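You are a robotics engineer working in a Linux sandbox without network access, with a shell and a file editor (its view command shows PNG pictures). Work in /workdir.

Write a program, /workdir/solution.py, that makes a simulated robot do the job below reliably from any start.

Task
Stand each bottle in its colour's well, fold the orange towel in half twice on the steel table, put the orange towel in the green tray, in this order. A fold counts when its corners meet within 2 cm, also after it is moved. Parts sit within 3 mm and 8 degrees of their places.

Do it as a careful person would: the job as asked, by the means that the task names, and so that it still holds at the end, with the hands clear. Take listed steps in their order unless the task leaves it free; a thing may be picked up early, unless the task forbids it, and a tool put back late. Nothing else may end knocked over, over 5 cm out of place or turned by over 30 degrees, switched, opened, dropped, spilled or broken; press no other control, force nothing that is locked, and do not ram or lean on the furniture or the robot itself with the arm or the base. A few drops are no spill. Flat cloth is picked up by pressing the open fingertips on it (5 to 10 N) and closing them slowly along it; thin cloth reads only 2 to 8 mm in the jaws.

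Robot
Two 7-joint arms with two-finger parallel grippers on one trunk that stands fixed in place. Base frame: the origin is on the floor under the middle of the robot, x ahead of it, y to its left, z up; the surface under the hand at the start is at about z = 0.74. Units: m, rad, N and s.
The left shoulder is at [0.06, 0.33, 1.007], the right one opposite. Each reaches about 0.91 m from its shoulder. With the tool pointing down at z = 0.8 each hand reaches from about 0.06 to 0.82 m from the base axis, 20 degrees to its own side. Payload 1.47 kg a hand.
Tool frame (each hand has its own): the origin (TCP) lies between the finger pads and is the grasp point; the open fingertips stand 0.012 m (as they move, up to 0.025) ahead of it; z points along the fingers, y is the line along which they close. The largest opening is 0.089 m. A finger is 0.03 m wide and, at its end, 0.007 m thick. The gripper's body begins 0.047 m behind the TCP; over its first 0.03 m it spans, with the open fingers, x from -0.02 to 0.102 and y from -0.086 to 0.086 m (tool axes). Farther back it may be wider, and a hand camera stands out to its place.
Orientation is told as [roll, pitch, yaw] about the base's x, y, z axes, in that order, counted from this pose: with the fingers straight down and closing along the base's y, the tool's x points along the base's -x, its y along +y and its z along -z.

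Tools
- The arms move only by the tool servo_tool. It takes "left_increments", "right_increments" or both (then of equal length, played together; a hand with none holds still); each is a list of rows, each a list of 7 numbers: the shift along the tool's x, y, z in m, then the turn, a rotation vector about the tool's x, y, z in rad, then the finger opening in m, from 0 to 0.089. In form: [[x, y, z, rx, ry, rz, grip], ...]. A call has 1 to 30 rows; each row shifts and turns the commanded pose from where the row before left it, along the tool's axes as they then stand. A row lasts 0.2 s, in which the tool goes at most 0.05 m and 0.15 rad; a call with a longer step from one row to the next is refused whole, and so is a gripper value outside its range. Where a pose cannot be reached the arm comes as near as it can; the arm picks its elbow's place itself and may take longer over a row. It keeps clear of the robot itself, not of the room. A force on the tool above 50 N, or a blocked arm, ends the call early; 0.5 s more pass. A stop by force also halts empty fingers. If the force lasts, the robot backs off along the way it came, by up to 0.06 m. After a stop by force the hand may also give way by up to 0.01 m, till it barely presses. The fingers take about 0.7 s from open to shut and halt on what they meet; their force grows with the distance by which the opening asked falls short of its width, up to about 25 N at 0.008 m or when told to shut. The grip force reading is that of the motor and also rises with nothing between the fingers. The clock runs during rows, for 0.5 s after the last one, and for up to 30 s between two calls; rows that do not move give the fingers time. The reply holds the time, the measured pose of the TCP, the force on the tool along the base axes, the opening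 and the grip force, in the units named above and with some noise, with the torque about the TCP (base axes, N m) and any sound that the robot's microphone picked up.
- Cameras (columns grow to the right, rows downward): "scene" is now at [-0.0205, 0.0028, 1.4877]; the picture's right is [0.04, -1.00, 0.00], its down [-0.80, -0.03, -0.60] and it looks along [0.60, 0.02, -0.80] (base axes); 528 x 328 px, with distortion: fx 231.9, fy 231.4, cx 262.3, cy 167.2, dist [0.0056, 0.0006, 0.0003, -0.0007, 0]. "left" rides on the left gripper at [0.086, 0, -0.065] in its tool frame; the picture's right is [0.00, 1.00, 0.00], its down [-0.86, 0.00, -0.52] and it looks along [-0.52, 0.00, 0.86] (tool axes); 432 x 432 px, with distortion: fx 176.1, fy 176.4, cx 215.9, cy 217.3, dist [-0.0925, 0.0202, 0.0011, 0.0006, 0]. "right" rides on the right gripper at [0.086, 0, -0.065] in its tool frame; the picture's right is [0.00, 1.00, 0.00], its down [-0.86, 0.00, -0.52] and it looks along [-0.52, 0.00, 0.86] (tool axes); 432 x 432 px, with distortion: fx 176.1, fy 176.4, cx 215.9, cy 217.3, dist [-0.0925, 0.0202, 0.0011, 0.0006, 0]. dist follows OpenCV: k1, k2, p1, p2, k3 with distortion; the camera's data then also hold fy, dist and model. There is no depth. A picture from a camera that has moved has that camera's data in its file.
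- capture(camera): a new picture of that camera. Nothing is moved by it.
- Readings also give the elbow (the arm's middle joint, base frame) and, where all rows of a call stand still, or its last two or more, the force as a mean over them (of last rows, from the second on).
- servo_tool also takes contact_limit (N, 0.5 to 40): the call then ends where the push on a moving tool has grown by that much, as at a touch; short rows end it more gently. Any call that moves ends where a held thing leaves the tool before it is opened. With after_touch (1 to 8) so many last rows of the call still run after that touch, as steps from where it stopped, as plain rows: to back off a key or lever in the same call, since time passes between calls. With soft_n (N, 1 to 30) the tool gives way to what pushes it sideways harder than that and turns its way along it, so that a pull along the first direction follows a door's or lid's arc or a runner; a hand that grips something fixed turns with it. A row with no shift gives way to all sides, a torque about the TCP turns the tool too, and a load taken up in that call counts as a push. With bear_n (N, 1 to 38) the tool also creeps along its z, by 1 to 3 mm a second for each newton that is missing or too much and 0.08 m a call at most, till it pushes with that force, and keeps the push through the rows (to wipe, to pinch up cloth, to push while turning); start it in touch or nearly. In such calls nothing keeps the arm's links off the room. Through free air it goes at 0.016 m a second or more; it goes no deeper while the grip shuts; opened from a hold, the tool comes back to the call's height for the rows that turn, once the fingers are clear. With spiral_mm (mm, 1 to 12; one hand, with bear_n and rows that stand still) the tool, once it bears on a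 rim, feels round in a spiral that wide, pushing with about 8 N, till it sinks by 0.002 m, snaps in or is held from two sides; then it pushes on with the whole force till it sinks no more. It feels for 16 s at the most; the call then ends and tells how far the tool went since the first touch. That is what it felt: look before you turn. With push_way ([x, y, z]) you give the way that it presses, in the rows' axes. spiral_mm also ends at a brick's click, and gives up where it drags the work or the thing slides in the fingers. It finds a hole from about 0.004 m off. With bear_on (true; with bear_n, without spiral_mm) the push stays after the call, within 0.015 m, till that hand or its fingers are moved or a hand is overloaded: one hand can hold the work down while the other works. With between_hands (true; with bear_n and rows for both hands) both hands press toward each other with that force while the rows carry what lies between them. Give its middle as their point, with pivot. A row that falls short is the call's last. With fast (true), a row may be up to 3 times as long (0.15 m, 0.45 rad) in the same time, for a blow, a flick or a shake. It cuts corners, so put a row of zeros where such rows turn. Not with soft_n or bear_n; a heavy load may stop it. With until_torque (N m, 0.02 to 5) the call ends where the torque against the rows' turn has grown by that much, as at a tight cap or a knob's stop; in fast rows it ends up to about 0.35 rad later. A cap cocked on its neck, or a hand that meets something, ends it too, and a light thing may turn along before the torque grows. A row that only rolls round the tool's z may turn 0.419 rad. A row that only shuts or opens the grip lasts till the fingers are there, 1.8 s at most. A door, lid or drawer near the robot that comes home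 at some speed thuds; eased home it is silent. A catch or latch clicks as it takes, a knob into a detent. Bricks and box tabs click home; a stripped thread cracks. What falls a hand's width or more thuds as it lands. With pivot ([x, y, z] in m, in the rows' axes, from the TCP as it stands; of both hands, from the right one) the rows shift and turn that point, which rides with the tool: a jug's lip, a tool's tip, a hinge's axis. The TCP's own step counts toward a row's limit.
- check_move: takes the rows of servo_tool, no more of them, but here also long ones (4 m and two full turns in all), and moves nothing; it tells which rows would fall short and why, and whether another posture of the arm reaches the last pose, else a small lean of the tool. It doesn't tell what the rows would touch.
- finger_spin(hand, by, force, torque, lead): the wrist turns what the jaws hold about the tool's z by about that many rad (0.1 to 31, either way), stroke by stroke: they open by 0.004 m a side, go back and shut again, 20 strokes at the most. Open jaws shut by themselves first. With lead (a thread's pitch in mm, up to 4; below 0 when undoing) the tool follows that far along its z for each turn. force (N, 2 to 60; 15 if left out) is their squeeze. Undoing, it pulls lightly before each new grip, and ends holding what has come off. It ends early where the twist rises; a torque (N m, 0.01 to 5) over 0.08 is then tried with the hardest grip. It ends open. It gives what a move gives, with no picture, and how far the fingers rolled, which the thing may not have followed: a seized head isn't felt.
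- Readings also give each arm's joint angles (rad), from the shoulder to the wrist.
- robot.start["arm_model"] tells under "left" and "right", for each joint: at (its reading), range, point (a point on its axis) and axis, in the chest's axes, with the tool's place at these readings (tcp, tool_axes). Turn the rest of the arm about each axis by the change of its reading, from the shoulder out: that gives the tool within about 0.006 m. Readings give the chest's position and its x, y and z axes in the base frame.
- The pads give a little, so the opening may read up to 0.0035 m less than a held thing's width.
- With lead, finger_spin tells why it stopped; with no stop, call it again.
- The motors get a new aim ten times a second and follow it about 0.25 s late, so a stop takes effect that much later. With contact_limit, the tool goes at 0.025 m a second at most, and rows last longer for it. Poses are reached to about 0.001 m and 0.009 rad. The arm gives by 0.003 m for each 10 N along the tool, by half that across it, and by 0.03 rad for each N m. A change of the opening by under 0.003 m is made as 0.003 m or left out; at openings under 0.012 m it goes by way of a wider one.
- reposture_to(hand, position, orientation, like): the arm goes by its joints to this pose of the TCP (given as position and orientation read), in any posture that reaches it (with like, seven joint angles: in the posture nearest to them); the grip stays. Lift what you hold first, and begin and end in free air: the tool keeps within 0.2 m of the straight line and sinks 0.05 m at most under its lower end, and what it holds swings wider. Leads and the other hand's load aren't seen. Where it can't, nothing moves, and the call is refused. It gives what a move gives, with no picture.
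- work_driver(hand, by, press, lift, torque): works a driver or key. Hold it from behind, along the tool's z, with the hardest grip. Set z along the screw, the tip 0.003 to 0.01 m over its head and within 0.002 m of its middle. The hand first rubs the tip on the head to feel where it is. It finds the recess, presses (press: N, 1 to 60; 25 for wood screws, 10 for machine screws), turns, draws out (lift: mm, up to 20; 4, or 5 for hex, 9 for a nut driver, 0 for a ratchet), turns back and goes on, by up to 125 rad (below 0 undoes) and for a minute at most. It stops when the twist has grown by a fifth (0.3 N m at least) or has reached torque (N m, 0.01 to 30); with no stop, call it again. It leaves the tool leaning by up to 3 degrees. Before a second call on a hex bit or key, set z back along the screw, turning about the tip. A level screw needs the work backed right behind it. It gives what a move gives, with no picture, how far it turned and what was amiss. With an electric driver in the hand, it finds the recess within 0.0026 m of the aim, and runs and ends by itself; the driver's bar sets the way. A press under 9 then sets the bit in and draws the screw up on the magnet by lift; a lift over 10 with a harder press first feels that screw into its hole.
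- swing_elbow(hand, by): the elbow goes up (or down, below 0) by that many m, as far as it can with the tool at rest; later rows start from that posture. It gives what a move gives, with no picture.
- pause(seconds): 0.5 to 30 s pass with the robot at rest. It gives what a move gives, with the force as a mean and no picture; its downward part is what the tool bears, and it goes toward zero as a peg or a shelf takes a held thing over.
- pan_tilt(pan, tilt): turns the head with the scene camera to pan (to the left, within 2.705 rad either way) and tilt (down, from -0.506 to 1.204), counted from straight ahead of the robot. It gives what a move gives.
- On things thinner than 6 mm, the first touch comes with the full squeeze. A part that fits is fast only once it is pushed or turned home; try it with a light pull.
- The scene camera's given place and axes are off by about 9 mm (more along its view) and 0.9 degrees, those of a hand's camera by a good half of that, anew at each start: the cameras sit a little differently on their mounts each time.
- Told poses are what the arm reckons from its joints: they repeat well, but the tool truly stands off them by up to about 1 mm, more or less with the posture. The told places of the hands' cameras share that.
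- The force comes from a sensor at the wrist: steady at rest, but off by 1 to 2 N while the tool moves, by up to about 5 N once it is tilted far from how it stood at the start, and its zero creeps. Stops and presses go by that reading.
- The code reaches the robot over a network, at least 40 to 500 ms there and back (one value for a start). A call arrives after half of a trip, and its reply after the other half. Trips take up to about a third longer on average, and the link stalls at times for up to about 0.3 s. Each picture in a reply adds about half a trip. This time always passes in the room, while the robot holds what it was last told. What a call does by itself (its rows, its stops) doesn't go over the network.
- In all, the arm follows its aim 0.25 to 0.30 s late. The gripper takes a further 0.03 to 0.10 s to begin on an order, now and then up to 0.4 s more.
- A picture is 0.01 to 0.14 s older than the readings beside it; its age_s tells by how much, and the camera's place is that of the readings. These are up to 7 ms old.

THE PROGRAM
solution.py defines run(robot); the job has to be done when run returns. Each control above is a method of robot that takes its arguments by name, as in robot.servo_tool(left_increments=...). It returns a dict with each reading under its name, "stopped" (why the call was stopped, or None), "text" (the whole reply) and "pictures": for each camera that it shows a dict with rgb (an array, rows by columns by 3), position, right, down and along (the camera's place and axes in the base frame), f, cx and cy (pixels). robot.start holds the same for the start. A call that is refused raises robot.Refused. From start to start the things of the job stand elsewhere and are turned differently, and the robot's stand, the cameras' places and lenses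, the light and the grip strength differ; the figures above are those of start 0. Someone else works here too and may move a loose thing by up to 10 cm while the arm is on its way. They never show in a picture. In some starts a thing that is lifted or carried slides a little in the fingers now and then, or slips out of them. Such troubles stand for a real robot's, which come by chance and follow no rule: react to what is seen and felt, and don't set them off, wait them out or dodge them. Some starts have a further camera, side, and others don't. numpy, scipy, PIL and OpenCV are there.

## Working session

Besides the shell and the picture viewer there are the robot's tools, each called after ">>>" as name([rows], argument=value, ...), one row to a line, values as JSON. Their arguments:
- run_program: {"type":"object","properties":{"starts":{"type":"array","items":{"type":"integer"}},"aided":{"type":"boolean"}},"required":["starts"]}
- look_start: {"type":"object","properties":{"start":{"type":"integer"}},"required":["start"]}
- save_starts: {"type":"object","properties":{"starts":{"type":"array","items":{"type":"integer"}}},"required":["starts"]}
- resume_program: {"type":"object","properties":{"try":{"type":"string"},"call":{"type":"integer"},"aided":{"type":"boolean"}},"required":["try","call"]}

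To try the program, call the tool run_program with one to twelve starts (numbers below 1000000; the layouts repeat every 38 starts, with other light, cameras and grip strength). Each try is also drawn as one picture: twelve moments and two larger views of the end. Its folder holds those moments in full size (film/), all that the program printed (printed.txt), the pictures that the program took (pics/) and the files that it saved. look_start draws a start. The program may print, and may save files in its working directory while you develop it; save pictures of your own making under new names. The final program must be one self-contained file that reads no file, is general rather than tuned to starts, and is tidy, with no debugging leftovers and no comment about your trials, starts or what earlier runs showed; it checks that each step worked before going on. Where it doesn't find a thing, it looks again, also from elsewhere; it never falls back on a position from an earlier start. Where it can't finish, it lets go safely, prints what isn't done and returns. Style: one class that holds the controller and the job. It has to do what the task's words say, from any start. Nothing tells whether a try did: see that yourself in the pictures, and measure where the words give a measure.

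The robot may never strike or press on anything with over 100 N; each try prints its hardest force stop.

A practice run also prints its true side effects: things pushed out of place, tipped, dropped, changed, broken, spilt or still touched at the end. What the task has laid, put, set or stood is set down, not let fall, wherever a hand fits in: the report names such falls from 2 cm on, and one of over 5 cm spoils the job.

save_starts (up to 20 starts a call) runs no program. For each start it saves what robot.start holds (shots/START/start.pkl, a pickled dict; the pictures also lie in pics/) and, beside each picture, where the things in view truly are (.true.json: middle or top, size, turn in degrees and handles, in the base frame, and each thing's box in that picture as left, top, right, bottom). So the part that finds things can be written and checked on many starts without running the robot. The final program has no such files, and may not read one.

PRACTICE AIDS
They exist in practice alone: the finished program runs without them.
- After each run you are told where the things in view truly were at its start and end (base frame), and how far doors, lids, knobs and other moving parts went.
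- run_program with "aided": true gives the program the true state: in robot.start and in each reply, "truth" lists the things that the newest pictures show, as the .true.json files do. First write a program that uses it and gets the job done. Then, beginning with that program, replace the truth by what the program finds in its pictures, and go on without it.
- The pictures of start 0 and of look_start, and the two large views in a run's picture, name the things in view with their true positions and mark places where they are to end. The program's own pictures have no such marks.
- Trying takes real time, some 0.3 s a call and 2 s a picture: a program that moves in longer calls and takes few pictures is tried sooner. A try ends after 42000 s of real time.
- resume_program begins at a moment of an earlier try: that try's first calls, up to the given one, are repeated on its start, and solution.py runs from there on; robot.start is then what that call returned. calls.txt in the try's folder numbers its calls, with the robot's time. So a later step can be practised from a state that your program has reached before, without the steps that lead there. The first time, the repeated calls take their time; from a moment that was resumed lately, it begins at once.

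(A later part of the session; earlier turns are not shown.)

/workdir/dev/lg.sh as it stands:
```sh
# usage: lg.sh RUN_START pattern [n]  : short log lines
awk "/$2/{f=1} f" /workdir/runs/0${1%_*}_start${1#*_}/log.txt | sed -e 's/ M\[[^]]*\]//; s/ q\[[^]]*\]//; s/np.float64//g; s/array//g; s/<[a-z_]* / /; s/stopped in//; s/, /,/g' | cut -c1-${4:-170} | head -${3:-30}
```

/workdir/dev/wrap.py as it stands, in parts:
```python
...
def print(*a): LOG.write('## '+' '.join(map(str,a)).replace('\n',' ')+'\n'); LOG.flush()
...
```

```bash
cd /workdir; grep -nE "T pink|move_bottle|Stopped|EXC|passed its|blocked|left the tool" runs/034_start544/log.txt | cut -c1-200 | sed 's/np.float64//g; s/array//g' | head -50
```

```text
9:   T pink [0.617,0.423,0.772,0.0]
73:54 84 pinch<tug l  p[0.7084, 0.0853, 0.7806] F[-0.1, -0.5, 1.7] M[0.09, 0.03, 0.01] w0.0464 g0 q[0.4, 1.0, 0.0, 1.0, -0.0, 1.1, 0.4] stopped in row 5 (left hand): the force on the tool passed its l
242:214 338 take_bottle<move_bottle r  p[0.5668, 0.1836, 0.8897] F[0.5, 0.0, 0.2] M[-0.03, 0.08, 0.03] w0.0890 g0 q[0.8, 0.6, 0.0, 1.5, -0.0, 0.5, 0.0]  
245:216 339 take_bottle<move_bottle r  p[0.5659, 0.1832, 0.8382] F[0.4, 0.0, 0.0] M[-0.03, 0.05, 0.01] w0.0518 g0 q[0.8, 0.7, 0.0, 1.5, -0.0, 0.4, 0.0]  
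248:218 342 take_bottle<move_bottle r {'contact_limit': 3} p[0.5656, 0.1835, 0.7963] F[0.4, 0.1, 0.3] M[-0.05, 0.07, 0.03] w0.0518 g0 q[0.8, 0.8, 0.0, 1.6, -0.0, 0.3, 0.0]  
249:219 344 take_bottle<move_bottle r  p[0.5658, 0.1835, 0.7979] F[0.4, 0.1, 0.2] M[-0.05, 0.07, 0.03] w0.0387 g20 q[0.8, 0.8, 0.0, 1.6, -0.0, 0.3, 0.0]  
250:220 346 take_bottle<move_bottle r  p[0.5654, 0.1836, 0.9117] F[0.4, 0.3, -0.4] M[-0.08, 0.06, 0.01] w0.0387 g20 q[0.8, 0.6, 0.0, 1.5, -0.0, 0.6, 0.0]  
256:224 354 seat_bottle<move_bottle r  p[0.7868, -0.0445, 0.858] F[0.4, 0.2, -0.2] M[-0.04, 0.1, 0.0] w0.0387 g19 q[0.4, 1.0, -0.0, 1.1, -0.3, 0.7, 0.6]  
258:225 357 seat_bottle<move_bottle r {'contact_limit': 3} p[0.7874, -0.0448, 0.8274] F[-0.2, 0.0, 0.2] M[-0.03, 0.11, 0.0] w0.0387 g19 q[0.4, 1.0, -0.0, 1.1, -0.3, 0.7, 0.6] stopped in row 10 (right 
260:226 361 seat_bottle<move_bottle r {'bear_n': 6, 'spiral_mm': 5} p[0.7868, -0.0451, 0.8041] F[0.3, 0.2, 0.7] M[-0.05, 0.05, 0.0] w0.0387 g19 q[0.4, 1.0, -0.0, 1.1, -0.3, 0.6, 0.6] stopped in row 3 
262:227 362 seat_bottle<move_bottle r {'bear_n': 6} p[0.7871, -0.0449, 0.8041] F[-3.0, -1.3, 6.2] M[-0.16, 0.25, -0.04] w0.0387 g20 q[0.4, 1.0, -0.0, 1.1, -0.3, 0.6, 0.6]  
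265:## move_bottle ('blue', 'right', None, True)
269:233 378 take_bottle<move_bottle l  p[0.6164, 0.4218, 0.8892] F[0.0, 0.3, -0.3] M[-0.04, -0.02, 0.02] w0.0883 g0 q[-0.2, 0.4, 0.0, 1.8, -0.0, 1.0, 0.1]  
272:235 380 take_bottle<move_bottle l  p[0.6163, 0.4233, 0.835] F[0.2, 0.4, -0.2] M[-0.05, 0.02, 0.01] w0.0419 g0 q[-0.2, 0.5, 0.0, 1.8, -0.0, 0.9, 0.1]  
275:237 383 take_bottle<move_bottle l {'contact_limit': 3} p[0.6146, 0.423, 0.7929] F[0.2, 0.1, -0.2] M[-0.01, 0.01, 0.0] w0.0419 g0 q[-0.2, 0.5, 0.0, 1.8, -0.0, 0.8, 0.1]  
276:238 390 take_bottle<move_bottle l  p[0.6146, 0.4231, 0.7928] F[0.1, 0.4, 0.0] M[-0.04, 0.0, 0.01] w0.0301 g20 q[-0.2, 0.5, 0.0, 1.9, -0.0, 0.8, 0.1]  
277:239 391 take_bottle<move_bottle l  p[0.6147, 0.423, 0.908] F[0.2, 0.3, -0.5] M[-0.03, 0.02, 0.02] w0.0301 g20 q[-0.2, 0.4, 0.0, 1.8, 0.0, 1.0, 0.1]  
278:240 393 carry_bottle<set_down l  p[0.5929, 0.3922, 0.9538] F[-0.1, 0.3, -0.6] M[-0.04, -0.01, 0.0] w0.0000 g17 q[-0.1, 0.2, -0.0, 1.8, 0.0, 1.1, 0.4] stopped in row 5 (left hand): the held thing l
279:## move_bottle ('pink', 'left', (([0.4472, 0.18  , 0.74  ]), ([0., 0., 1.])), np.False_)
284:   T pink [0.544,0.717,0.015,0.09]
315:275 444 take_bottle<move_bottle r  p[0.6989, 0.1639, 0.8903] F[0.5, 0.0, 0.0] M[-0.05, 0.07, 0.04] w0.0890 g0 q[0.6, 0.9, 0.0, 1.1, 0.1, 0.5, -0.2]  
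318:277 446 take_bottle<move_bottle r  p[0.6993, 0.1624, 0.8405] F[0.4, 0.2, -0.4] M[-0.04, 0.03, 0.02] w0.0474 g0 q[0.6, 1.0, 0.1, 1.1, 0.1, 0.4, -0.2]  
321:279 449 take_bottle<move_bottle r {'contact_limit': 3} p[0.6991, 0.1637, 0.7995] F[0.3, 0.4, 0.3] M[-0.11, 0.05, 0.01] w0.0474 g0 q[0.6, 1.1, 0.1, 1.1, 0.1, 0.4, -0.3]  
322:280 451 take_bottle<move_bottle r  p[0.6991, 0.1635, 0.7997] F[0.3, 0.2, 0.4] M[-0.09, 0.06, 0.02] w0.0339 g19 q[0.6, 1.1, 0.1, 1.1, 0.1, 0.4, -0.3]  
323:281 453 take_bottle<move_bottle r  p[0.6987, 0.1627, 0.9137] F[0.3, 0.5, -0.6] M[-0.1, 0.05, 0.0] w0.0339 g19 q[0.6, 0.9, 0.0, 1.1, 0.1, 0.6, -0.2]  
329:285 462 seat_bottle<move_bottle r  p[0.7872, -0.1548, 0.8586] F[0.4, 0.3, -0.3] M[-0.07, 0.07, 0.0] w0.0339 g20 q[0.2, 0.7, 0.0, 1.5, -0.0, 0.3, -0.0]  
331:286 466 seat_bottle<move_bottle r {'contact_limit': 3} p[0.7866, -0.1548, 0.805] F[0.8, 0.3, 0.8] M[-0.09, 0.09, -0.01] w0.0339 g20 q[0.2, 0.8, 0.0, 1.5, -0.0, 0.2, -0.0] stopped in row 16 (right 
333:287 468 seat_bottle<move_bottle r {'bear_n': 6} p[0.788, -0.1544, 0.8047] F[-0.7, -0.2, 5.5] M[-0.06, 0.04, 0.0] w0.0339 g20 q[0.2, 0.9, 0.0, 1.5, -0.0, 0.2, -0.0]  
336:## move_bottle ('white', 'right', None, True)
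340:293 481 take_bottle<move_bottle l  p[0.5169, 0.2837, 0.8899] F[0.1, -0.2, -0.4] M[0.02, -0.03, 0.03] w0.0883 g0 q[0.1, -0.1, 0.0, 2.6, -0.2, 0.2, 0.3]  
343:295 482 take_bottle<move_bottle l  p[0.5175, 0.2839, 0.8455] F[0.1, -0.2, -0.4] M[0.04, -0.02, 0.03] w0.0384 g0 q[0.0, 0.0, 0.0, 2.6, -0.4, 0.1, 0.4]  
346:297 485 take_bottle<move_bottle l {'contact_limit': 3} p[0.5177, 0.283, 0.805] F[0.3, -0.3, -0.4] M[0.04, 0.0, 0.03] w0.0384 g0 q[0.2, 0.2, -0.2, 2.6, -0.8, -0.1, 0.8]  
347:298 492 take_bottle<move_bottle l  p[0.5177, 0.2831, 0.805] F[0.3, -0.3, -0.2] M[0.04, 0.01, 0.03] w0.0269 g20 q[0.2, 0.2, -0.3, 2.6, -0.9, -0.1, 0.9]  
348:299 494 take_bottle<move_bottle l  p[0.5176, 0.2832, 0.9205] F[0.5, -0.3, -0.9] M[0.04, 0.02, 0.03] w0.0269 g20 q[0.0, -0.2, 0.1, 2.6, -0.1, 0.3, 0.2]  
354:303 503 seat_bottle<move_bottle l  p[0.7878, 0.0102, 0.866] F[0.5, -0.1, -0.7] M[0.02, 0.04, 0.01] w0.0269 g20 q[0.5, 1.0, 0.0, 0.9, -0.3, 0.8, 0.6]  
356:304 507 seat_bottle<move_bottle l {'contact_limit': 3} p[0.7884, 0.0101, 0.8102] F[0.2, -0.2, 0.1] M[0.04, -0.01, 0.02] w0.0269 g20 q[0.5, 1.1, -0.0, 0.9, -0.3, 0.7, 0.6] stopped in row 17 (left h
358:305 509 seat_bottle<move_bottle l {'bear_n': 6} p[0.7884, 0.0098, 0.8102] F[-0.6, 0.8, 5.6] M[0.09, 0.1, 0.01] w0.0269 g20 q[0.5, 1.1, -0.0, 0.9, -0.3, 0.7, 0.6]  
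361:## move_bottle ('yellow', 'left', None, True)
364:310 521 take_bottle<move_bottle l  p[0.7233, 0.3225, 0.8893] F[0.5, 0.1, -0.3] M[-0.02, 0.07, 0.01] w0.0890 g0 q[0.0, 0.8, -0.0, 1.2, 0.0, 1.2, -0.0]  
367:312 522 take_bottle<move_bottle l  p[0.7237, 0.3218, 0.8516] F[0.7, 0.4, -0.1] M[-0.06, 0.09, 0.0] w0.0371 g0 q[0.0, 0.8, -0.0, 1.2, 0.0, 1.1, 0.0]  
370:314 525 take_bottle<move_bottle l {'contact_limit': 3} p[0.7237, 0.3229, 0.8092] F[0.5, 0.4, 0.0] M[-0.05, 0.06, 0.0] w0.0368 g0 q[0.0, 0.8, 0.0, 1.3, 0.0, 1.0, 0.0]  
371:315 533 take_bottle<move_bottle l  p[0.7237, 0.3228, 0.8091] F[0.5, 0.5, -0.2] M[-0.07, 0.07, 0.01] w0.0250 g20 q[0.0, 0.8, 0.0, 1.3, 0.0, 1.0, 0.0]  
372:316 534 take_bottle<move_bottle l  p[0.7231, 0.323, 0.9233] F[0.5, 0.3, -1.0] M[-0.04, 0.07, 0.0] w0.0250 g20 q[0.0, 0.7, 0.0, 1.1, 0.0, 1.3, 0.0]  
376:320 541 set_down<move_bottle l  p[0.4471, 0.18, 0.8448] F[0.4, 0.3, -0.1] M[-0.04, 0.04, 0.01] w0.0250 g20 q[0.3, 0.0, 0.0, 2.4, 0.0, 0.7, 0.1]  
377:321 545 set_down<move_bottle l {'contact_limit': 2.5} p[0.4473, 0.1799, 0.8092] F[0.4, 0.4, 0.5] M[-0.05, 0.05, 0.0] w0.0250 g19 q[0.3, 0.1, 0.0, 2.4, -0.0, 0.6, 0.1] stopped in row 14 (left hand)
381:## move_bottle ('purple', 'left', (([0.4472, 0.18  , 0.74  ]), ([0., 0., 1.])), True)
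385:327 558 take_bottle<move_bottle r  p[0.4483, 0.1802, 0.8898] F[0.2, 0.5, 0.2] M[-0.09, 0.06, -0.01] w0.0883 g0 q[1.0, 0.4, 0.0, 1.8, -0.5, 0.6, 1.1]  
388:329 560 take_bottle<move_bottle r  p[0.4446, 0.1794, 0.8502] F[0.3, 0.5, 0.4] M[-0.1, 0.07, 0.0] w0.0368 g0 q[1.0, 0.5, -0.0, 1.8, -0.6, 0.5, 1.2]  
391:331 562 take_bottle<move_bottle r {'contact_limit': 3} p[0.4454, 0.1794, 0.8097] F[0.1, 0.3, 0.4] M[-0.08, 0.05, 0.0] w0.0368 g0 q[1.0, 0.6, -0.1, 1.8, -0.6, 0.5, 1.2]  
392:332 569 take_bottle<move_bottle r  p[0.4452, 0.1797, 0.8098] F[0.1, 0.4, 0.3] M[-0.08, 0.05, -0.01] w0.0250 g20 q[1.0, 0.6, -0.1, 1.8, -0.6, 0.5, 1.2]  
```

```bash
cd /workdir; cat > dev/tugs.py <<'E'
import sys,re,numpy as np
for d in sys.argv[1:]:
    print('==',d[-3:],int(d.split('start')[1])%38,end=' '); cur=None
    for l in open(d+'/log.txt'):
        if 'RES press' in l: print(l.split()[-1])
        m=re.search(r'(\w+)<(\w+) ([lr]) .*p\[([^]]*)\] F\[([^]]*)\].* w([\d.]+) g(\d+)',l)
        if m and m.group(2)=='tug':
            p,F=[np.array(eval(m.group(i))) for i in(4,5)]
            if m.group(1)=='squeeze': cur=[]; p0=p
            if m.group(1)=='shift': cur.append((np.linalg.norm(F[:2]),F,p,m.group(6),m.group(7),'passed' in l or 'blocked' in l))
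        if l.startswith('## tug '):
            i=int(np.argmax([c[0] for c in cur])); print('  y%.3f'%p0[1],cur[i][1].round(),'%d/%d'%(i,len(cur)),'g',cur[i][4],[round(c[0]) for c in cur[-4:]],'dx%d'%(1000*(p0[0]-cur[-1][2][0])),l.split()[-1],'STOP'*any(c[5] for c in cur))
E
for s in 544 582 620 556 594 632 670 708 559 597 635 673; do python3 dev/tugs.py runs/034_start$s; grep -hE "RES towel|RES drag" runs/034_start$s/log.txt | sed -n '2,$p' | sed -E 's/## RES towel pic ([0-9]+) .*\] (\[[^]]*\])$/\1\2/; s/## RES drag (.)[a-z]* /\1/; s/, /,/g; s/ +/ /g; s/\[ /[/g' | tr '\n' ' ' | cut -c1-620; echo; done
```

```text
== 544 12 12.0
  y0.084 [21. -2. 11.] 21/22 g 18 [10, 13, 17, 21] dx71 False) 
  y0.085 [ 3.  0. 12.] 17/19 g 18 [2, 2, 3, 2] dx71 False) 
  y0.084 [ 8. -0. 12.] 15/21 g 18 [7, 7, 7, 7] dx74 False) 
  y0.085 [ 8.  0. 12.] 11/20 g 18 [7, 7, 7, 7] dx71 False) 
  y0.085 [ 8.  1. 12.] 15/20 g 18 [7, 7, 7, 7] dx71 False) 
4[1,-8,-127,-4] 

== 582 12 12.0
  y0.078 [23. -3. 11.] 7/10 g 22 [19, 23, 22, 3] dx33 True) 
4[0,-12,-62,-9] 37[0,-11,-51,-4] l[-274 211] [-61 4] 38[-1,-5,-10,-1] l[-118 226] [19 1] 39[0,-4,-7,0] 42[-273,1,-272,0] 46[-276,-415,-272,-419] 

== 620 12 12.0
  y0.084 [23. -2. 12.] 11/13 g 22 [17, 22, 23, 3] dx44 False) 
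  y0.084 [ 2.  0. 12.] 18/20 g 23 [2, 2, 3, 2] dx74 False) 
  y0.085 [ 7.  1. 12.] 10/20 g 22 [7, 7, 7, 7] dx72 False) 
  y0.085 [ 8.  1. 12.] 15/20 g 23 [7, 7, 7, 7] dx71 False) 
  y0.084 [ 8.  1. 12.] 11/21 g 22 [7, 7, 7, 7] dx74 False) 
4[0,-62,-100,-10] 47[0,-61,-84,0] l[-286 205] [-72 25] 48[0,-4,-11,0] l[-143 247] [21 1] 49[0,-1,-7,0] l[-123 245] [20 0] 50[0,-1,-8,1] l[-321 250] [-16 1] 51[0,1,-7,0] l[-334 251] [-17 0] 52[0,0,-7,0] l[-134 260] [16 1] 53[0,1,-8,0] l[-332 259] [-20 0] 54[0,1,-7,0] l[-136 270] [19 1] 55[0,1,-8,0] l[-330 269] [-22 0] 56[0,1,-8,0] l[-138 280] [19 1] 57[-1,1,-8,0] 60[-270,0,-273,1] 64[-271,-416,-273,-414] 

== 556 24 12.0
  y0.185 [37. -3. 12.] 12/14 g 28 [34, 35, 37, 4] dx40 True) 
4[0,-51,-15,-1] 35[0,-51,-15,-1] r[-100 -136] [0 -60] 36[0,-8,-14,-3] l[-287 168] [-20 0] 37[0,-9,-5,-3] 40[-269,-4,-277,2] 44[-272,-415,-277,-411] 47[-274,-411,-269,-413] 

== 594 24 0.0
  y0.188 [ 33.  -3. -10.] 18/26 g 21 [30, 29, 27, 25] dx75 False) 
  y0.187 [ 32.  -3. -11.] 20/26 g 20 [31, 28, 29, 26] dx76 False) 
  y0.188 [ 33.  -3. -12.] 20/26 g 22 [28, 28, 29, 28] dx75 False) 
  y0.187 [ 30.  -3. -11.] 19/25 g 20 [29, 29, 30, 27] dx73 False) 
  y0.188 [ 29.  -3. -11.] 18/24 g 21 [25, 25, 24, 23] dx73 False) 
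4[1,-90,-38,-121] 48[1,-90,-38,-121] r[-100 -95] [-12 -107] 49[-2,-29,-35,-126] r[-305 -160] [-14 -84] 50[-5,-49,-48,-133] l[-259 112] [-4 114] 51[-5,-89,-70,-97] l[-100 181] [0 92] 52[-5,-161,-95,-93] r[-109 -16] [-46 -149] 53[-3,-25,-66,-87] l[-282 183] [24 85] 54[-24,-59,-79,-96] r[-362 -5] [0 -68] 55[-27,-19,-67,-95] l[-280 212] [26 92] 56[-67,-36,-76,-142] r[-262 -59] [77 -108] 57[-15,-20,-68,-84] r[-369 -68] [0 -88] 58[-9,-37,-69,-84] 

== 632 24 12.0
  y0.165 [41.  6. 11.] 17/19 g 28 [40, 41, 41, 6] dx21 True) STOP
4[0,-44,-9,2] 35[0,-44,-9,2] r[-100 -145] [-4 -53] 36[-1,-27,-11,-2] l[-100 185] [0 33] 37[-1,-54,-16,2] r[-100 -138] [-2 -64] 38[-5,-28,-15,-1] l[-272 183] [-22 0] 39[-5,-31,-11,1] l[-100 181] [0 42] 40[-2,-56,-20,2] r[-100 -131] [-1 -74] 41[-10,-22,-15,1] r[-277 -185] [-24 -2] 42[-3,-23,-15,-7] l[-100 183] [0 36] 43[-4,-54,-16,1] r[-100 -136] [-3 -66] 44[-9,-28,-12,-1] l[-100 183] [0 42] 45[-7,-63,-19,1] 48[-7,-63,-19,1] 51[-7,-63,-19,1] 54[-144,-237,-112,-308] 

== 670 24 12.0
  y0.183 [43. -2. 12.] 17/19 g 28 [42, 42, 43, 4] dx44 True) 
4[0,-15,-59,0] 41[0,-15,-59,0] l[-277 212] [-76 4] 42[-1,-5,-8,1] l[-136 239] [17 2] 43[0,-3,-5,2] l[-121 241] [18 1] 44[0,0,-5,0] 47[-270,1,-273,2] 51[-273,-415,-273,-417] 53[-274,-411,-262,-395] 55[-279,-418,-268,-407] 58[-276,-411,-266,-406] 

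== 708 24 12.0
  y0.181 [41. -2. 11.] 15/17 g 25 [39, 39, 41, 0] dx26 True) STOP
4[0,-32,-14,0] 50[0,-32,-14,0] r[-100 -145] [-2 -52] 51[-1,-3,-12,-4] l[-279 174] [-19 1] 52[0,-6,-5,-3] 55[-269,-2,-274,1] 59[-274,-412,-274,-411] 

== 559 27 12.0
  y0.105 [ 40. -13.  12.] 26/28 g 28 [41, 42, 42, 9] dx36 True) STOP
4[0,-25,-37,3] 35[0,-25,-37,3] l[-257 199] [-50 9] 36[0,-26,-15,0] l[-100 166] [0 38] 37[0,-59,-34,2] r[-100 -154] [-10 -41] 38[0,-24,-21,0] 41[-176,-69,-57,-124] 

== 597 27 12.0
  y0.099 [ 41. -11.  12.] 29/30 g 28 [40, 42, 42, 43] dx36 False) 
  y0.103 [ 42. -10.  11.] 24/26 g 28 [42, 42, 43, 9] dx43 False) STOP
  y0.102 [ 42. -10.  11.] 29/30 g 28 [40, 40, 42, 43] dx54 False) 
  y0.102 [ 32. -10.  11.] 12/14 g 28 [26, 32, 34, 4] dx44 True) 
4[0,-30,-39,-1] 50[0,-28,-48,-1] l[-287 197] [-53 4] 51[0,-9,-20,0] l[-134 219] [35 3] 52[0,-4,-11,1] l[-309 216] [-22 -1] 53[0,-1,-9,1] l[-117 231] [19 2] 54[1,-1,-10,1] l[-313 224] [-19 -1] 55[1,-1,-8,-1] l[-115 239] [17 2] 56[0,-1,-8,0] l[-315 230] [-22 -1] 57[0,-2,-8,1] 60[-271,-1,-274,0] 64[-274,-414,-274,-414] 

== 635 27 0.0
  y0.107 [ 35. -12. -11.] 17/29 g 28 [26, 32, 35, 0] dx82 False) 
  y0.107 [ 34. -14. -12.] 12/22 g 28 [34, 16, 20, 0] dx67 False) 
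  y0.108 [ 36. -12. -14.] 19/30 g 28 [35, 34, 22, 27] dx70 False) 
  y0.107 [1. 0. 0.] 5/21 g 23 [0, 0, 0, 0] dx73 False) 
  y0.106 [ 34. -12. -11.] 15/18 g 28 [32, 36, 36, 0] dx56 False) 
4[0,-123,-163,-85] 35[0,-123,-163,-85] l[-218 151] [-58 100] 36[0,-133,-161,-95] r[-351 -52] [0 -140] 37[-7,-94,-154,-82] l[-155 180] [-130 54] 38[-9,-34,-26,-9] l[-100 166] [0 44] 39[-7,-47,-26,-6] r[-100 -155] [-7 -47] 40[-4,-32,-18,-9] l[-100 165] [0 47] 41[-3,-63,-80,-4] r[-100 -144] [-8 -59] 42[-5,-22,-47,-7] l[-245 180] [-44 2] 43[-5,-29,-13,-4] l[-100 165] [0 43] 44[-4,-69,-81,-3] r[-100 -140] [-8 -63] 45[-4,-43,-27,-1] 

== 673 27 0.0
  y0.112 [ 34. -15. -12.] 17/24 g 28 [25, 31, 34, 0] dx70 False) 
  y0.113 [ 41. -17. -16.] 28/30 g 28 [45, 45, 45, 45] dx38 False) 
  y0.112 [ 34. -13. -14.] 26/30 g 28 [37, 35, 28, 34] dx73 False) 
  y0.113 [ 36. -14. -16.] 26/30 g 28 [39, 36, 33, 31] dx71 False) 
  y0.113 [ 35. -12. -14.] 28/30 g 28 [35, 37, 37, 36] dx74 False) 
4[0,-34,-44,0] 35[0,-34,-44,0] l[-244 208] [-59 13] 36[0,-36,-20,1] l[-100 167] [0 44] 37[0,-62,-53,1] r[-100 -148] [-9 -49] 38[0,-22,-40,-1] l[-246 202] [-33 5] 39[0,-24,-24,1] l[-263 204] [-21 3] 40[1,-21,-28,0] r[-100 -177] [-3 -21] 41[0,-18,-32,-1] l[-257 199] [-47 5] 42[1,-26,-26,0] l[-100 177] [0 25] 43[1,-39,-29,2] r[-100 -163] [-4 -35] 44[1,-19,-32,0] l[-257 196] [-42 5] 45[0,-26,-25,-1] 48[-164,-63,-63,-114] 
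```

```bash
cd /workdir; wc -l src/*.py; cat src/g_towel.py
```

```text
  210 src/a_head.py
  197 src/b_cam.py
  122 src/c_bottle.py
   63 src/d_cloth.py
  187 src/e_ctrl.py
  342 src/f_bottles.py
  434 src/g_towel.py
 1555 total
    # ------------------------------------------------------------ the towel

    def find_towel(self, size=None):
        self.towel = self.find_patch("towel", TABLE + 0.003, size)
        return self.towel

    def towel_is(self, size):
        return abs(self.towel.size - size).max() < 0.022 and self.towel.fill > 0.9

    def shortfalls(self):
        """By how much wrinkles shorten the open towel's right, far, left and near side; zero for a side that is taut."""
        corners, lengths = self.towel.corners, np.tile(TOWEL, 2)
        short = lengths - np.linalg.norm(corners - np.roll(corners, -1, 0), axis=1)
        return short * (short > 0.04 * lengths)

    def drag_towel(self, hand, point, shift, axes, width=0.06):
        """Press the fingertips on the towel at `point` and slide it over the table."""
        place = at(point, TABLE + tip_reach(width))
        self.park(other(hand))
        self.travel(hand, (place, axes))
        self.move(hand, (place + UP * 0.03, axes), width=width)
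        self.move(hand, (place - UP * 0.015, axes), speed=0.003, contact_limit=2.5)
        self.move(hand, (self.pose(hand)[0] + shift, axes), speed=0.007, bear_n=4)
        self.rise(hand)

    def smooth_towel(self, uses):
        """Draw out the corner where the open towel is most wrinkled, and count that in `uses` so that others get a turn."""
        corners, short = self.towel.corners, self.shortfalls()
        low = np.array([self.rack[0] - TABLE_FRONT + 0.01, self.tray.border[:, 1].max() + 0.015, TABLE])
        high = np.array([self.rack[0] - 0.075, self.rack[1] + TABLE_SIDE, TABLE])
        drags = []
        for i, corner in enumerate(corners):
            ways = np.array([unit(corner - corners[j]) for j in (i - 1, i - 3)])
            point = np.clip(corner - 0.025 * ways.sum(0), low + 0.01, high - 0.025)
            shift = np.minimum(1.4 * short[[i - 1, i]], short[[i - 1, i]] + 0.012) @ ways
            shift = np.clip(shift, np.minimum(low - corner, 0), np.maximum(high - corner, 0))
            drags.append((np.linalg.norm(shift) / (1 + uses[i]), i, point, shift))
        _, i, point, shift = max(drags, key=lambda drag: drag[0])
        uses[i] += 1
        hand, head = ("right", np.pi / 2) if i < 2 else ("left", -np.pi / 2)
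        self.drag_towel(hand, point, shift, tool(head), width=0.013)

    def clear_the_rack(self):
        """If the towel lies on the rack or against it, draw it off by its front edge; if it clings, tug it free."""
        drawn = False
        for _ in range(6):
            self.park("left")
            view = self.look_from("right", self.rack[0] - 0.36, self.rack[1], z=1.05)
            rack, rings = find_rack([view])
            if rings >= 2:
                self.rack = rack
            towel = self.towel = outline(view, "towel", TABLE + 0.003, self.rack) or self.find_towel()
            face, high = self.rack[0] - RACK_FRONT, outline(view, "towel", RACK_TOP, self.rack)
            overlap = np.percentile(high.border[:, 0], 98) - face + 0.005 if high else 0.0
            touching = towel.border[(towel.border[:, 0] > face - 0.005) & (abs(towel.border[:, 1] - self.rack[1]) < 0.19)]
            if overlap > 0:
                aside = 0.0
            elif len(touching) <= 2:
                return
            elif drawn:
                return self.free_towel(np.median(touching, 0))
            else:
                aside, drawn = np.clip((np.median(touching, 0) - towel.centre) @ towel.v, -0.11, 0.11), True
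            point = towel.centre - towel.u * (towel.size[0] / 2 - 0.05) + towel.v * aside
            pull = min(max(overlap, 0) + 0.025, point[0] - self.rack[0] + TABLE_FRONT - 0.03)
            self.drag_towel("right", point, -towel.u * pull, tool(bearing(towel.u)))

    def pinches(self, hand):
        return self.state[hand + "_width"] > 0.0012

    def pinch(self, aims, width, force):
        """Press the open fingertips on the cloth and shut them slowly; aims has a point and axes for each hand."""
        def over(point, gap):
            return at(point, TABLE + tip_reach(width) + gap)

        self.follow({hand: [(over(point, gap), axes) for gap in (0.05, 0.02, 0.012, 0.005)]
                     for hand, (point, axes) in aims.items()}, width, speed=0.04)
        self.fingers(aims, width, rest=4, bear_n=force)
        widths = [*np.linspace(width, 0.013, int(np.ceil((width - 0.013) / 0.007)) + 1)[1:], 0.0]
        self.play({hand: [still(each)[0] for each in widths] for hand in aims}, bear_n=force)
        return all(map(self.pinches, aims))

    def edge_pinch(self, hand, inner, outward, axes, width, force=8.0):
        """Pinch a stack by its edge: one fingertip holds it at `inner`, the other sweeps the table toward it."""
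        def pose(opening, step, lift=0.0, reach=None):
            roll = np.arcsin(min(0.3, step / (opening + 0.007)))
            return inner_tip_at(inner + UP * (step + lift), axes, outward, roll, opening, reach)

        def loads():
            return self.force(hand), np.array(self.state[hand + "_moment"])

        step = 0.0055
        self.move(hand, *[pose(width, step, lift) for lift in (0.06, 0.02, 0.01, 0.003)], width=width, speed=0.04, rest=2)
        idle = loads()
        self.fingers([hand], width, rest=4, bear_n=force, bear_on=True)
        # Roll the hand until the fingertip on the table bears a little more than the one on the stack.
        for _ in range(4):
            push, moment = (now - before for now, before in zip(loads(), idle))
            moment = moment - np.cross(self.pose(hand)[1][:, 2] * 0.02, push)
            excess = 0.25 - moment @ np.cross(UP, outward) / (width / 2 + 0.0035) / max(push[2], 1)
            if abs(excess) < 0.25:
                break
            change = -0.0015 * np.clip(excess, -1, 1)
            rows = [row(pose(width, step), pose(width, step + change, -change / 2), width)] + still(width, 3)
            self.play({hand: rows}, bear_n=force, bear_on=True)
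            step += change
        openings = np.linspace(width, 0.014, int((width - 0.014) / 0.0035) + 1)
        poses = [pose(each, step, reach=(tip_reach(each) + tip_reach(width)) / 2) for each in openings]
        self.play({hand: [*map(row, poses, poses[1:], openings[1:])] + still(0.0, 3)}, bear_n=force)

    def release_end(self, hand, point, outward, axes, roll=0.45, height=0.0214, width=0.028, back=0.035):
        """Let a pinched end go from a hand that leans `outward`, so that it springs flat, and draw the fingers off."""
        rolled = tilted(axes, -outward, roll)
        self.move(hand, tips_at(point + UP * height, rolled), speed=0.02)
        self.fingers([hand], width)
        place = self.pose(hand)[0] - rolled[:, 2] * back
        self.move(hand, (place, rolled), (at(place, CARRY + 0.045), axes), speed=0.025)

    def pat_flat(self, hand, point, axes):
        """Touch the cloth lightly with shut fingers, so that corners which stand up lie down."""
        above = tips_at(point + UP * 0.045, axes)
        self.move(hand, above, width=0.0, rest=2)
        self.move(hand, tips_at(point, axes), speed=0.004, contact_limit=3)
        self.move(hand, above, speed=0.02)
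        self.rise(hand)

    def lifts_whole(self, hand, inner, outward, axes, beyond):
        """Raise a pinched end a little and see that no layer has stayed on the table, `beyond` the inner finger."""
        if self.move(hand, tips_at(inner - outward * 0.04 + UP * 0.08, axes), speed=0.02):
            return False
        view = self.look(hand)
        spots = inner + grid(beyond - np.array([0.012, 0.02, 0.028]), np.linspace(-0.03, 0.05, 9)).reshape(-1, 2) @ (
            np.array([outward, axes[:, 0]]))
        left = sample(mask(view, "towel"), project(view, spots)).mean()
        return left < 0.1 and self.pinches(hand)

    def settle_over(self, aims, measure, width):
        """Bring the hands over their aims and measure these again from there, since the towel may have been moved.

        Returns the measured aims, or None if the towel is no longer where it was.
        """
        for hand, aim in aims.items():
            self.travel(hand, aim)
        self.follow({hand: [(at(point, CARRY + 0.01), axes)] for hand, (point, axes) in aims.items()}, width, rest=1)
        measured = {hand: measure(hand, self.look(hand)) for hand in aims}
        if any(point is None or np.linalg.norm(point - aims[hand][0]) > 0.02 for hand, point in measured.items()):
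            return None
        return {hand: (measured[hand], aims[hand][1]) for hand in aims}

    def flipping_hand(self, centre, u, spare):
        """The hand that can turn over a strip lying round `centre`, or None."""
        v, axes, line = np.cross(UP, u), tool(bearing(u)), centre + u * 0.012
        poses = (tips_at(line - v * 0.195, axes), tips_at(line - v * 0.195 + UP * 0.08, axes),
                 tips_at(line + v * 0.17 + UP * 0.02, tilted(axes, -v, 0.45)))
        return next((hand for hand in HANDS if self.reaches(hand, *poses, spare=spare)), None)

    def strip_place(self):
        """Where the crease of the first fold is to lie: near the table's front, as far right as the tray allows."""
        x = self.rack[0] - TABLE_FRONT + 0.05
        rim = self.tray.border[self.tray.border[:, 0] < x + 0.19]
        least = max(rim[:, 1].max(initial=-1) + TOWEL[1] / 2 + 0.045, -0.12)
        places = [np.array([x, y, TABLE]) for y in least + np.arange(0, 0.2, 0.01)]
        return next((place for place in places if self.flipping_hand(place + AHEAD * 0.07, AHEAD, 0.02)), places[0])

    def shift(self, hands, *shifts, **options):
        """Move these hands through places that are these shifts away from where they are."""
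        poses = {hand: self.pose(hand) for hand in hands}
        return self.follow({hand: [(place + each, axes) for each in shifts] for hand, (place, axes) in poses.items()},
                           **options)

    def force(self, hand):
        return np.array(self.state[hand + "_ft_force"], float)

    def squeeze(self, hands):
        """Shut the fingers anew on pinched cloth, until they grip with their full force."""
        for _ in range(3):
            self.play({hand: still(0.004) + still(0.0, 4) for hand in hands})
            hands = [hand for hand in hands if self.state[hand + "_gripper_force"] < 23]
            if not hands:
                break

    def unpinch(self, hands):
        """Press the pinched cloth on the table, open the fingers along it to take the pleat out, and raise the hands."""
        self.follow({hand: [(at(self.pose(hand)[0], TABLE + 0.029), self.pose(hand)[1])] for hand in hands}, speed=0.01)
        self.fingers(hands, 0.0, rest=5, bear_n=5)
        widths = np.linspace(0.013, 0.053, 9)
        rows = [[0.0, 0.0, float(sink), 0.0, 0.0, 0.0, float(width)]
                for sink, width in zip(-np.diff(tip_reach(np.r_[0, widths])), widths)]
        self.play({hand: rows + still(widths[-1], 2) for hand in hands}, bear_n=5)
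        self.shift(hands, UP * 0.14)

    def tug(self, hand, point, axes):
        """Pinch the towel at `point` and draw it toward the robot, step by step; returns whether it gave."""
        self.move(hand, (at(point, CARRY + 0.01), axes), width=0.047, rest=3)
        idle, pull, hardest = self.force(hand)[:2], 0.0, 0.0
        self.pinch({hand: (point, axes)}, 0.047, 8)
        self.squeeze([hand])
        way, options = (-AHEAD, dict(bear_n=self.press, bear_on=True)) if self.press else (unit(0.6 * UP - AHEAD), {})
        for _ in range(30):
            stopped = self.shift([hand], way * 0.004 * ramp(pull, 45, 28), rest=2, **options)
            pull = np.linalg.norm(self.force(hand)[:2] - idle)
            hardest = max(hardest, pull)
            if stopped or pull < min(9, hardest - 9) or point[0] - self.pose(hand)[0][0] > 0.07:
                break
        gave = pull < 9 and self.pinches(hand)
        self.unpinch([hand])
        return gave

    def free_towel(self, caught):
        """Tug at the towel close before the place where it is caught at the rack's foot."""
        towel = self.towel
        aside = np.clip(1.2 * (caught - towel.centre) @ towel.v, -0.17, 0.17)
        point = towel.centre + towel.v * aside
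        point = point + towel.u * (self.rack[0] - RACK_FRONT - 0.05 - point[0])
        hand, axes = "left" if point[1] > 0 else "right", tool(0)
        self.park(other(hand))
        self.travel(hand, (point, axes))
        for _ in range(5):
            if self.tug(hand, point, axes):
                break
        self.find_towel()

    def hang_and_lay(self, length, place):
        """Both hands lift the towel until this length of it hangs, and lay it toward the robot, ending at `place`."""
        hang = TABLE + 0.007 + length
        run = hang - place[2] + 0.02
        span = np.linalg.norm(self.pose("left")[0] - self.pose("right")[0])

        def lead(*stations, **options):
            self.follow({hand: [(at(place + AHEAD * ahead + LEFT * side * span / 2, z), tool(-side * np.pi / 2))
                                for ahead, z in stations] for hand, side in zip(HANDS, (1, -1))}, **options)

        self.shift(HANDS, UP * (hang + 0.02 - self.pose("left")[0][2]), speed=0.025)
        lead((run + 0.015, hang + 0.02), speed=0.025, rest=2)
        lead((run + 0.015, hang + 0.003), (run - 0.04, hang - 0.02), (0, place[2]), speed=0.02)

    def first_fold(self):
        """Both hands lift the towel by its middle line, so that it hangs doubled, and lay it down toward the robot."""
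        towel, width, half = self.towel, 0.047, TOWEL[0] / 2
        u, outward = towel.u, {"left": towel.v, "right": -towel.v}

        def measure(hand, view):
            side = towel.centre + outward[hand] * towel.size[1] / 2
            edge = towel_edge(view, side, outward[hand], 0.002)
            ends = [towel_edge(view, side - outward[hand] * 0.03 + s * u * half, s * u, 0.002) for s in (-1, 1)]
            if edge is None or any(end is None for end in ends):
                return None
            return edge - outward[hand] * 0.02 + u * (((ends[0] + ends[1]) / 2 - edge) @ u)

        self.park("right")
        aims = {hand: (towel.centre + way * (towel.size[1] / 2 - 0.02), tool(bearing(-way))) for hand, way in outward.items()}
        aims = self.settle_over(aims, measure, width)
        if aims is None:
            return
        if not self.pinch(aims, width, 7):
            return self.unpinch(HANDS)
        self.hang_and_lay(half, self.strip_place() + UP * 0.034)
        self.fingers(HANDS, 0.025)
        self.shift(HANDS, UP * 0.01 - AHEAD * 0.015, UP * 0.13 - AHEAD * 0.015, speed=0.04)

    def second_fold(self):
        """One hand pinches the right end of the strip and turns it over onto the left end."""
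        strip, width, inset, depth = self.towel, 0.05, 0.061, 0.0425
        u, v, axes = strip.u, strip.v, tool(bearing(strip.u))
        line = strip.centre + u * (strip.size[0] / 2 - inset)
        start, end = line - v * strip.size[1] / 2, line + v * strip.size[1] / 2
        hand = self.flipping_hand(strip.centre, u, 0.012) or self.flipping_hand(strip.centre, u, 0.0) or "left"
        self.park(other(hand))

        def measure(_, view):
            edge = towel_end(view, start, u, -v, inset)
            return None if edge is None else edge + v * (depth - width / 2)

        aims = self.settle_over({hand: (start + v * (depth - width / 2), axes)}, measure, width)
        if aims is None:
            return
        inner = aims[hand][0] + v * width / 2
        if not (self.pinch(aims, width, 10) and self.lifts_whole(hand, inner, -v, axes, depth)):
            return self.release_end(hand, inner, -v, axes)
        top = at((start + end) / 2, TABLE + 0.147)
        self.move(hand, tips_at(top - v * 0.03, axes), tips_at(top + v * 0.03, axes), speed=0.02)
        # Lifting one end draws the other one in a little.
        end = end - v * 0.021
        seen = towel_end(self.look(hand), end, u, v, inset)
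        self.release_end(hand, (end if seen is None else seen) - v * 0.049 + u * 0.003, v, axes)

    def fold_the_towel(self):
        self.tray = self.find_patch("tray", TRAY_RIM, TRAY)
        uses = np.zeros(4)
        for _ in range(18):
            self.find_towel()
            if self.towel_is(TOWEL / 2):
                return
            if self.towel_is(TOWEL / [2, 1]):
                self.second_fold()
            elif self.towel.size.prod() > 0.6 * TOWEL.prod() and self.shortfalls().any() and uses.sum() < 10:
                self.smooth_towel(uses)
            elif self.towel_is(TOWEL):
                self.first_fold()
            else:
                break
        raise RuntimeError("the towel does not lie neatly folded")

    # ------------------------------------------------------------ into the tray

    def draw_within_reach(self):
        """Slide the folded towel by its spine until the right hand reaches its open end; returns whether it had to."""
        packet, axes = self.towel, tool(bearing(self.towel.u))
        inner = packet.centre + packet.u * 0.01 + packet.v * (packet.size[1] / 2 - 0.052) + UP * 0.006

        def reached(shift, spare):
            return self.reaches("right", inner_tip_at(inner - packet.v * shift, axes, packet.v, 0.3, 0.012),
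                                (at(inner - packet.v * shift, CARRY + 0.01), axes), spare=spare)

        if reached(0.0, 0.005):
            return False
        shift = next((shift for shift in np.arange(0.04, 0.2, 0.02) if reached(shift, 0.03)), 0.2)
        spine = packet.centre - packet.v * (packet.size[1] / 2 - 0.03)
        turned = tool(bearing(packet.v))
        hand = "right" if self.reaches("right", (at(spine, CARRY), turned), (spine + UP * 0.02, turned)) else "left"
        self.drag_towel(hand, spine, -packet.v * shift, turned)
        return True

    def lift_packet(self, choosy):
        """Pinch the open end of the folded towel and lift it until it hangs free; returns whether it does.

        If choosy, only a pinch as thick as an even pleat of all four layers will do.
        """
        packet, inset, depth, width = self.towel, 0.067, 0.052, 0.061
        u, v, axes = packet.u, packet.v, tool(bearing(packet.u))
        end = packet.centre + u * (packet.size[0] / 2 - inset) + v * packet.size[1] / 2

        def measure(_, view):
            edge = towel_end(view, end, u, v, inset)
            return None if edge is None else edge - v * 0.02

        self.park("left")
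        aims = self.settle_over({"right": (end - v * 0.02, axes)}, measure, width)
        if aims is None:
            return False
        inner = aims["right"][0] + v * (0.02 - depth)
        thinnest, thickest = (0.006, 0.012) if choosy else (0.003, 0.02)
        self.edge_pinch("right", inner, v, axes, width)
        if not (thinnest < self.state["right_width"] < thickest and self.lifts_whole("right", inner, v, axes, depth)):
            self.release_end("right", inner, v, axes)
            return False
        self.move("right", tips_at(at(inner - v * 0.113, TABLE + HANG + 0.07), axes), speed=0.025)
        return self.pinches("right")

    def over_tray(self, ahead, up):
        """The pose that holds the towel `ahead` of the tray's middle and `up` over its floor, the fingers trailing."""
        u, v = self.tray.u, self.tray.v
        return tips_at(at(self.tray.centre + u * ahead, TRAY_FLOOR + up), tilted(tool(bearing(v)), u, 0.45))

    def follow_tray(self, view):
        """Take the tray's place from this view if it has been moved; returns whether it has."""
        tray = outline(view, "tray", TRAY_RIM, self.rack)
        if not tray or abs(tray.size - TRAY).max() > 0.03 or np.linalg.norm(tray.centre - self.tray.centre) < 0.012:
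            return False
        self.tray = tray
        return True

    def lay_packet(self):
        """Carry the hanging towel over the tray and draw it down along the floor, the same side up as before."""
        place, axes = self.over_tray(-0.1, HANG + 0.08)
        self.move("right", (place, tool(bearing(self.tray.v))), speed=0.03, spin=0.12)
        for _ in range(3):
            self.move("right", self.over_tray(0.0, HANG + 0.08), speed=0.03, spin=0.12, rest=2)
            if not self.follow_tray(self.look("right")):
                break
        self.move("right", self.over_tray(0.105, HANG + 0.05), speed=0.02, rest=2)
        path = (0.105, HANG + 0.005), (0.055, HANG - 0.02), (-0.043, 0.045)
        self.move("right", *[self.over_tray(*station) for station in path], speed=0.02)
        u, v, axes = self.tray.u, self.tray.v, tool(bearing(self.tray.v))
        middle = at(self.tray.centre, TRAY_FLOOR)
        self.release_end("right", middle - u * 0.063, -u, axes, roll=0.7, height=0.028, width=0.03, back=0.045)
        self.pat_flat("right", middle - u * 0.095 + v * 0.035, axes)

    def towel_in_tray(self):
        """See that the towel lies within the tray's rim, and slide it in if a part of it hangs over."""
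        for _ in range(3):
            view = self.look_from("right", self.tray.centre[0] - 0.14, self.tray.centre[1], z=1.03)
            self.follow_tray(view)
            tray, towel = self.tray, outline(view, "towel", TRAY_FLOOR + 0.006, self.rack)
            if towel is None or np.linalg.norm(towel.centre - tray.centre) > 0.1:
                return False
            offsets = (towel.border - tray.centre) @ np.array([tray.u, tray.v]).T
            if (np.percentile(abs(offsets), 98, axis=0) < TRAY / 2).all():
                if abs(np.sort(towel.size) - TOWEL / 2).max() > 0.022:
                    raise RuntimeError("the towel has not stayed folded in the tray")
                return True
            shift = tray.centre - towel.centre
            self.drag_towel("right", towel.centre + unit(shift) * 0.03, shift, tool(bearing(tray.u)))
        return False

    def put_towel_in_tray(self):
        for attempt in range(7):
            if not self.draw_within_reach() and self.lift_packet(choosy=attempt < 2):
                self.lay_packet()
                if self.towel_in_tray():
                    return
            self.find_towel()
            if not self.towel_is(TOWEL / 2):
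                break
        raise RuntimeError("the towel could not be laid in the tray folded")

    # ------------------------------------------------------------ the job

    def let_go(self):
        """Lower whatever a hand still holds until it rests, and open the fingers."""
        for hand in HANDS:
            if self.width[hand] == 0 and self.pinches(hand):
                place, axes = self.pose(hand)
                self.move(hand, (at(place, TABLE + 0.04), axes), speed=0.005, contact_limit=3)
                self.fingers([hand], self.state[hand + "_width"] + 0.015)
                self.rise(hand, speed=0.02)

    def work(self):
        try:
            self.find_the_rack()
            self.clear_the_rack()
            self.calibrate_cameras()
            for step in (self.rack_the_bottles, self.fold_the_towel, self.put_towel_in_tray):
                step()
                self.undone.pop(0)
        except (RuntimeError, self.robot.Refused) as trouble:
            print(f"Stopped, since {trouble}. Not done: {'; '.join(self.undone)}.")
            self.let_go()
        for hand in HANDS:
            self.park(hand)


def run(robot):
    Job(robot).work()
```

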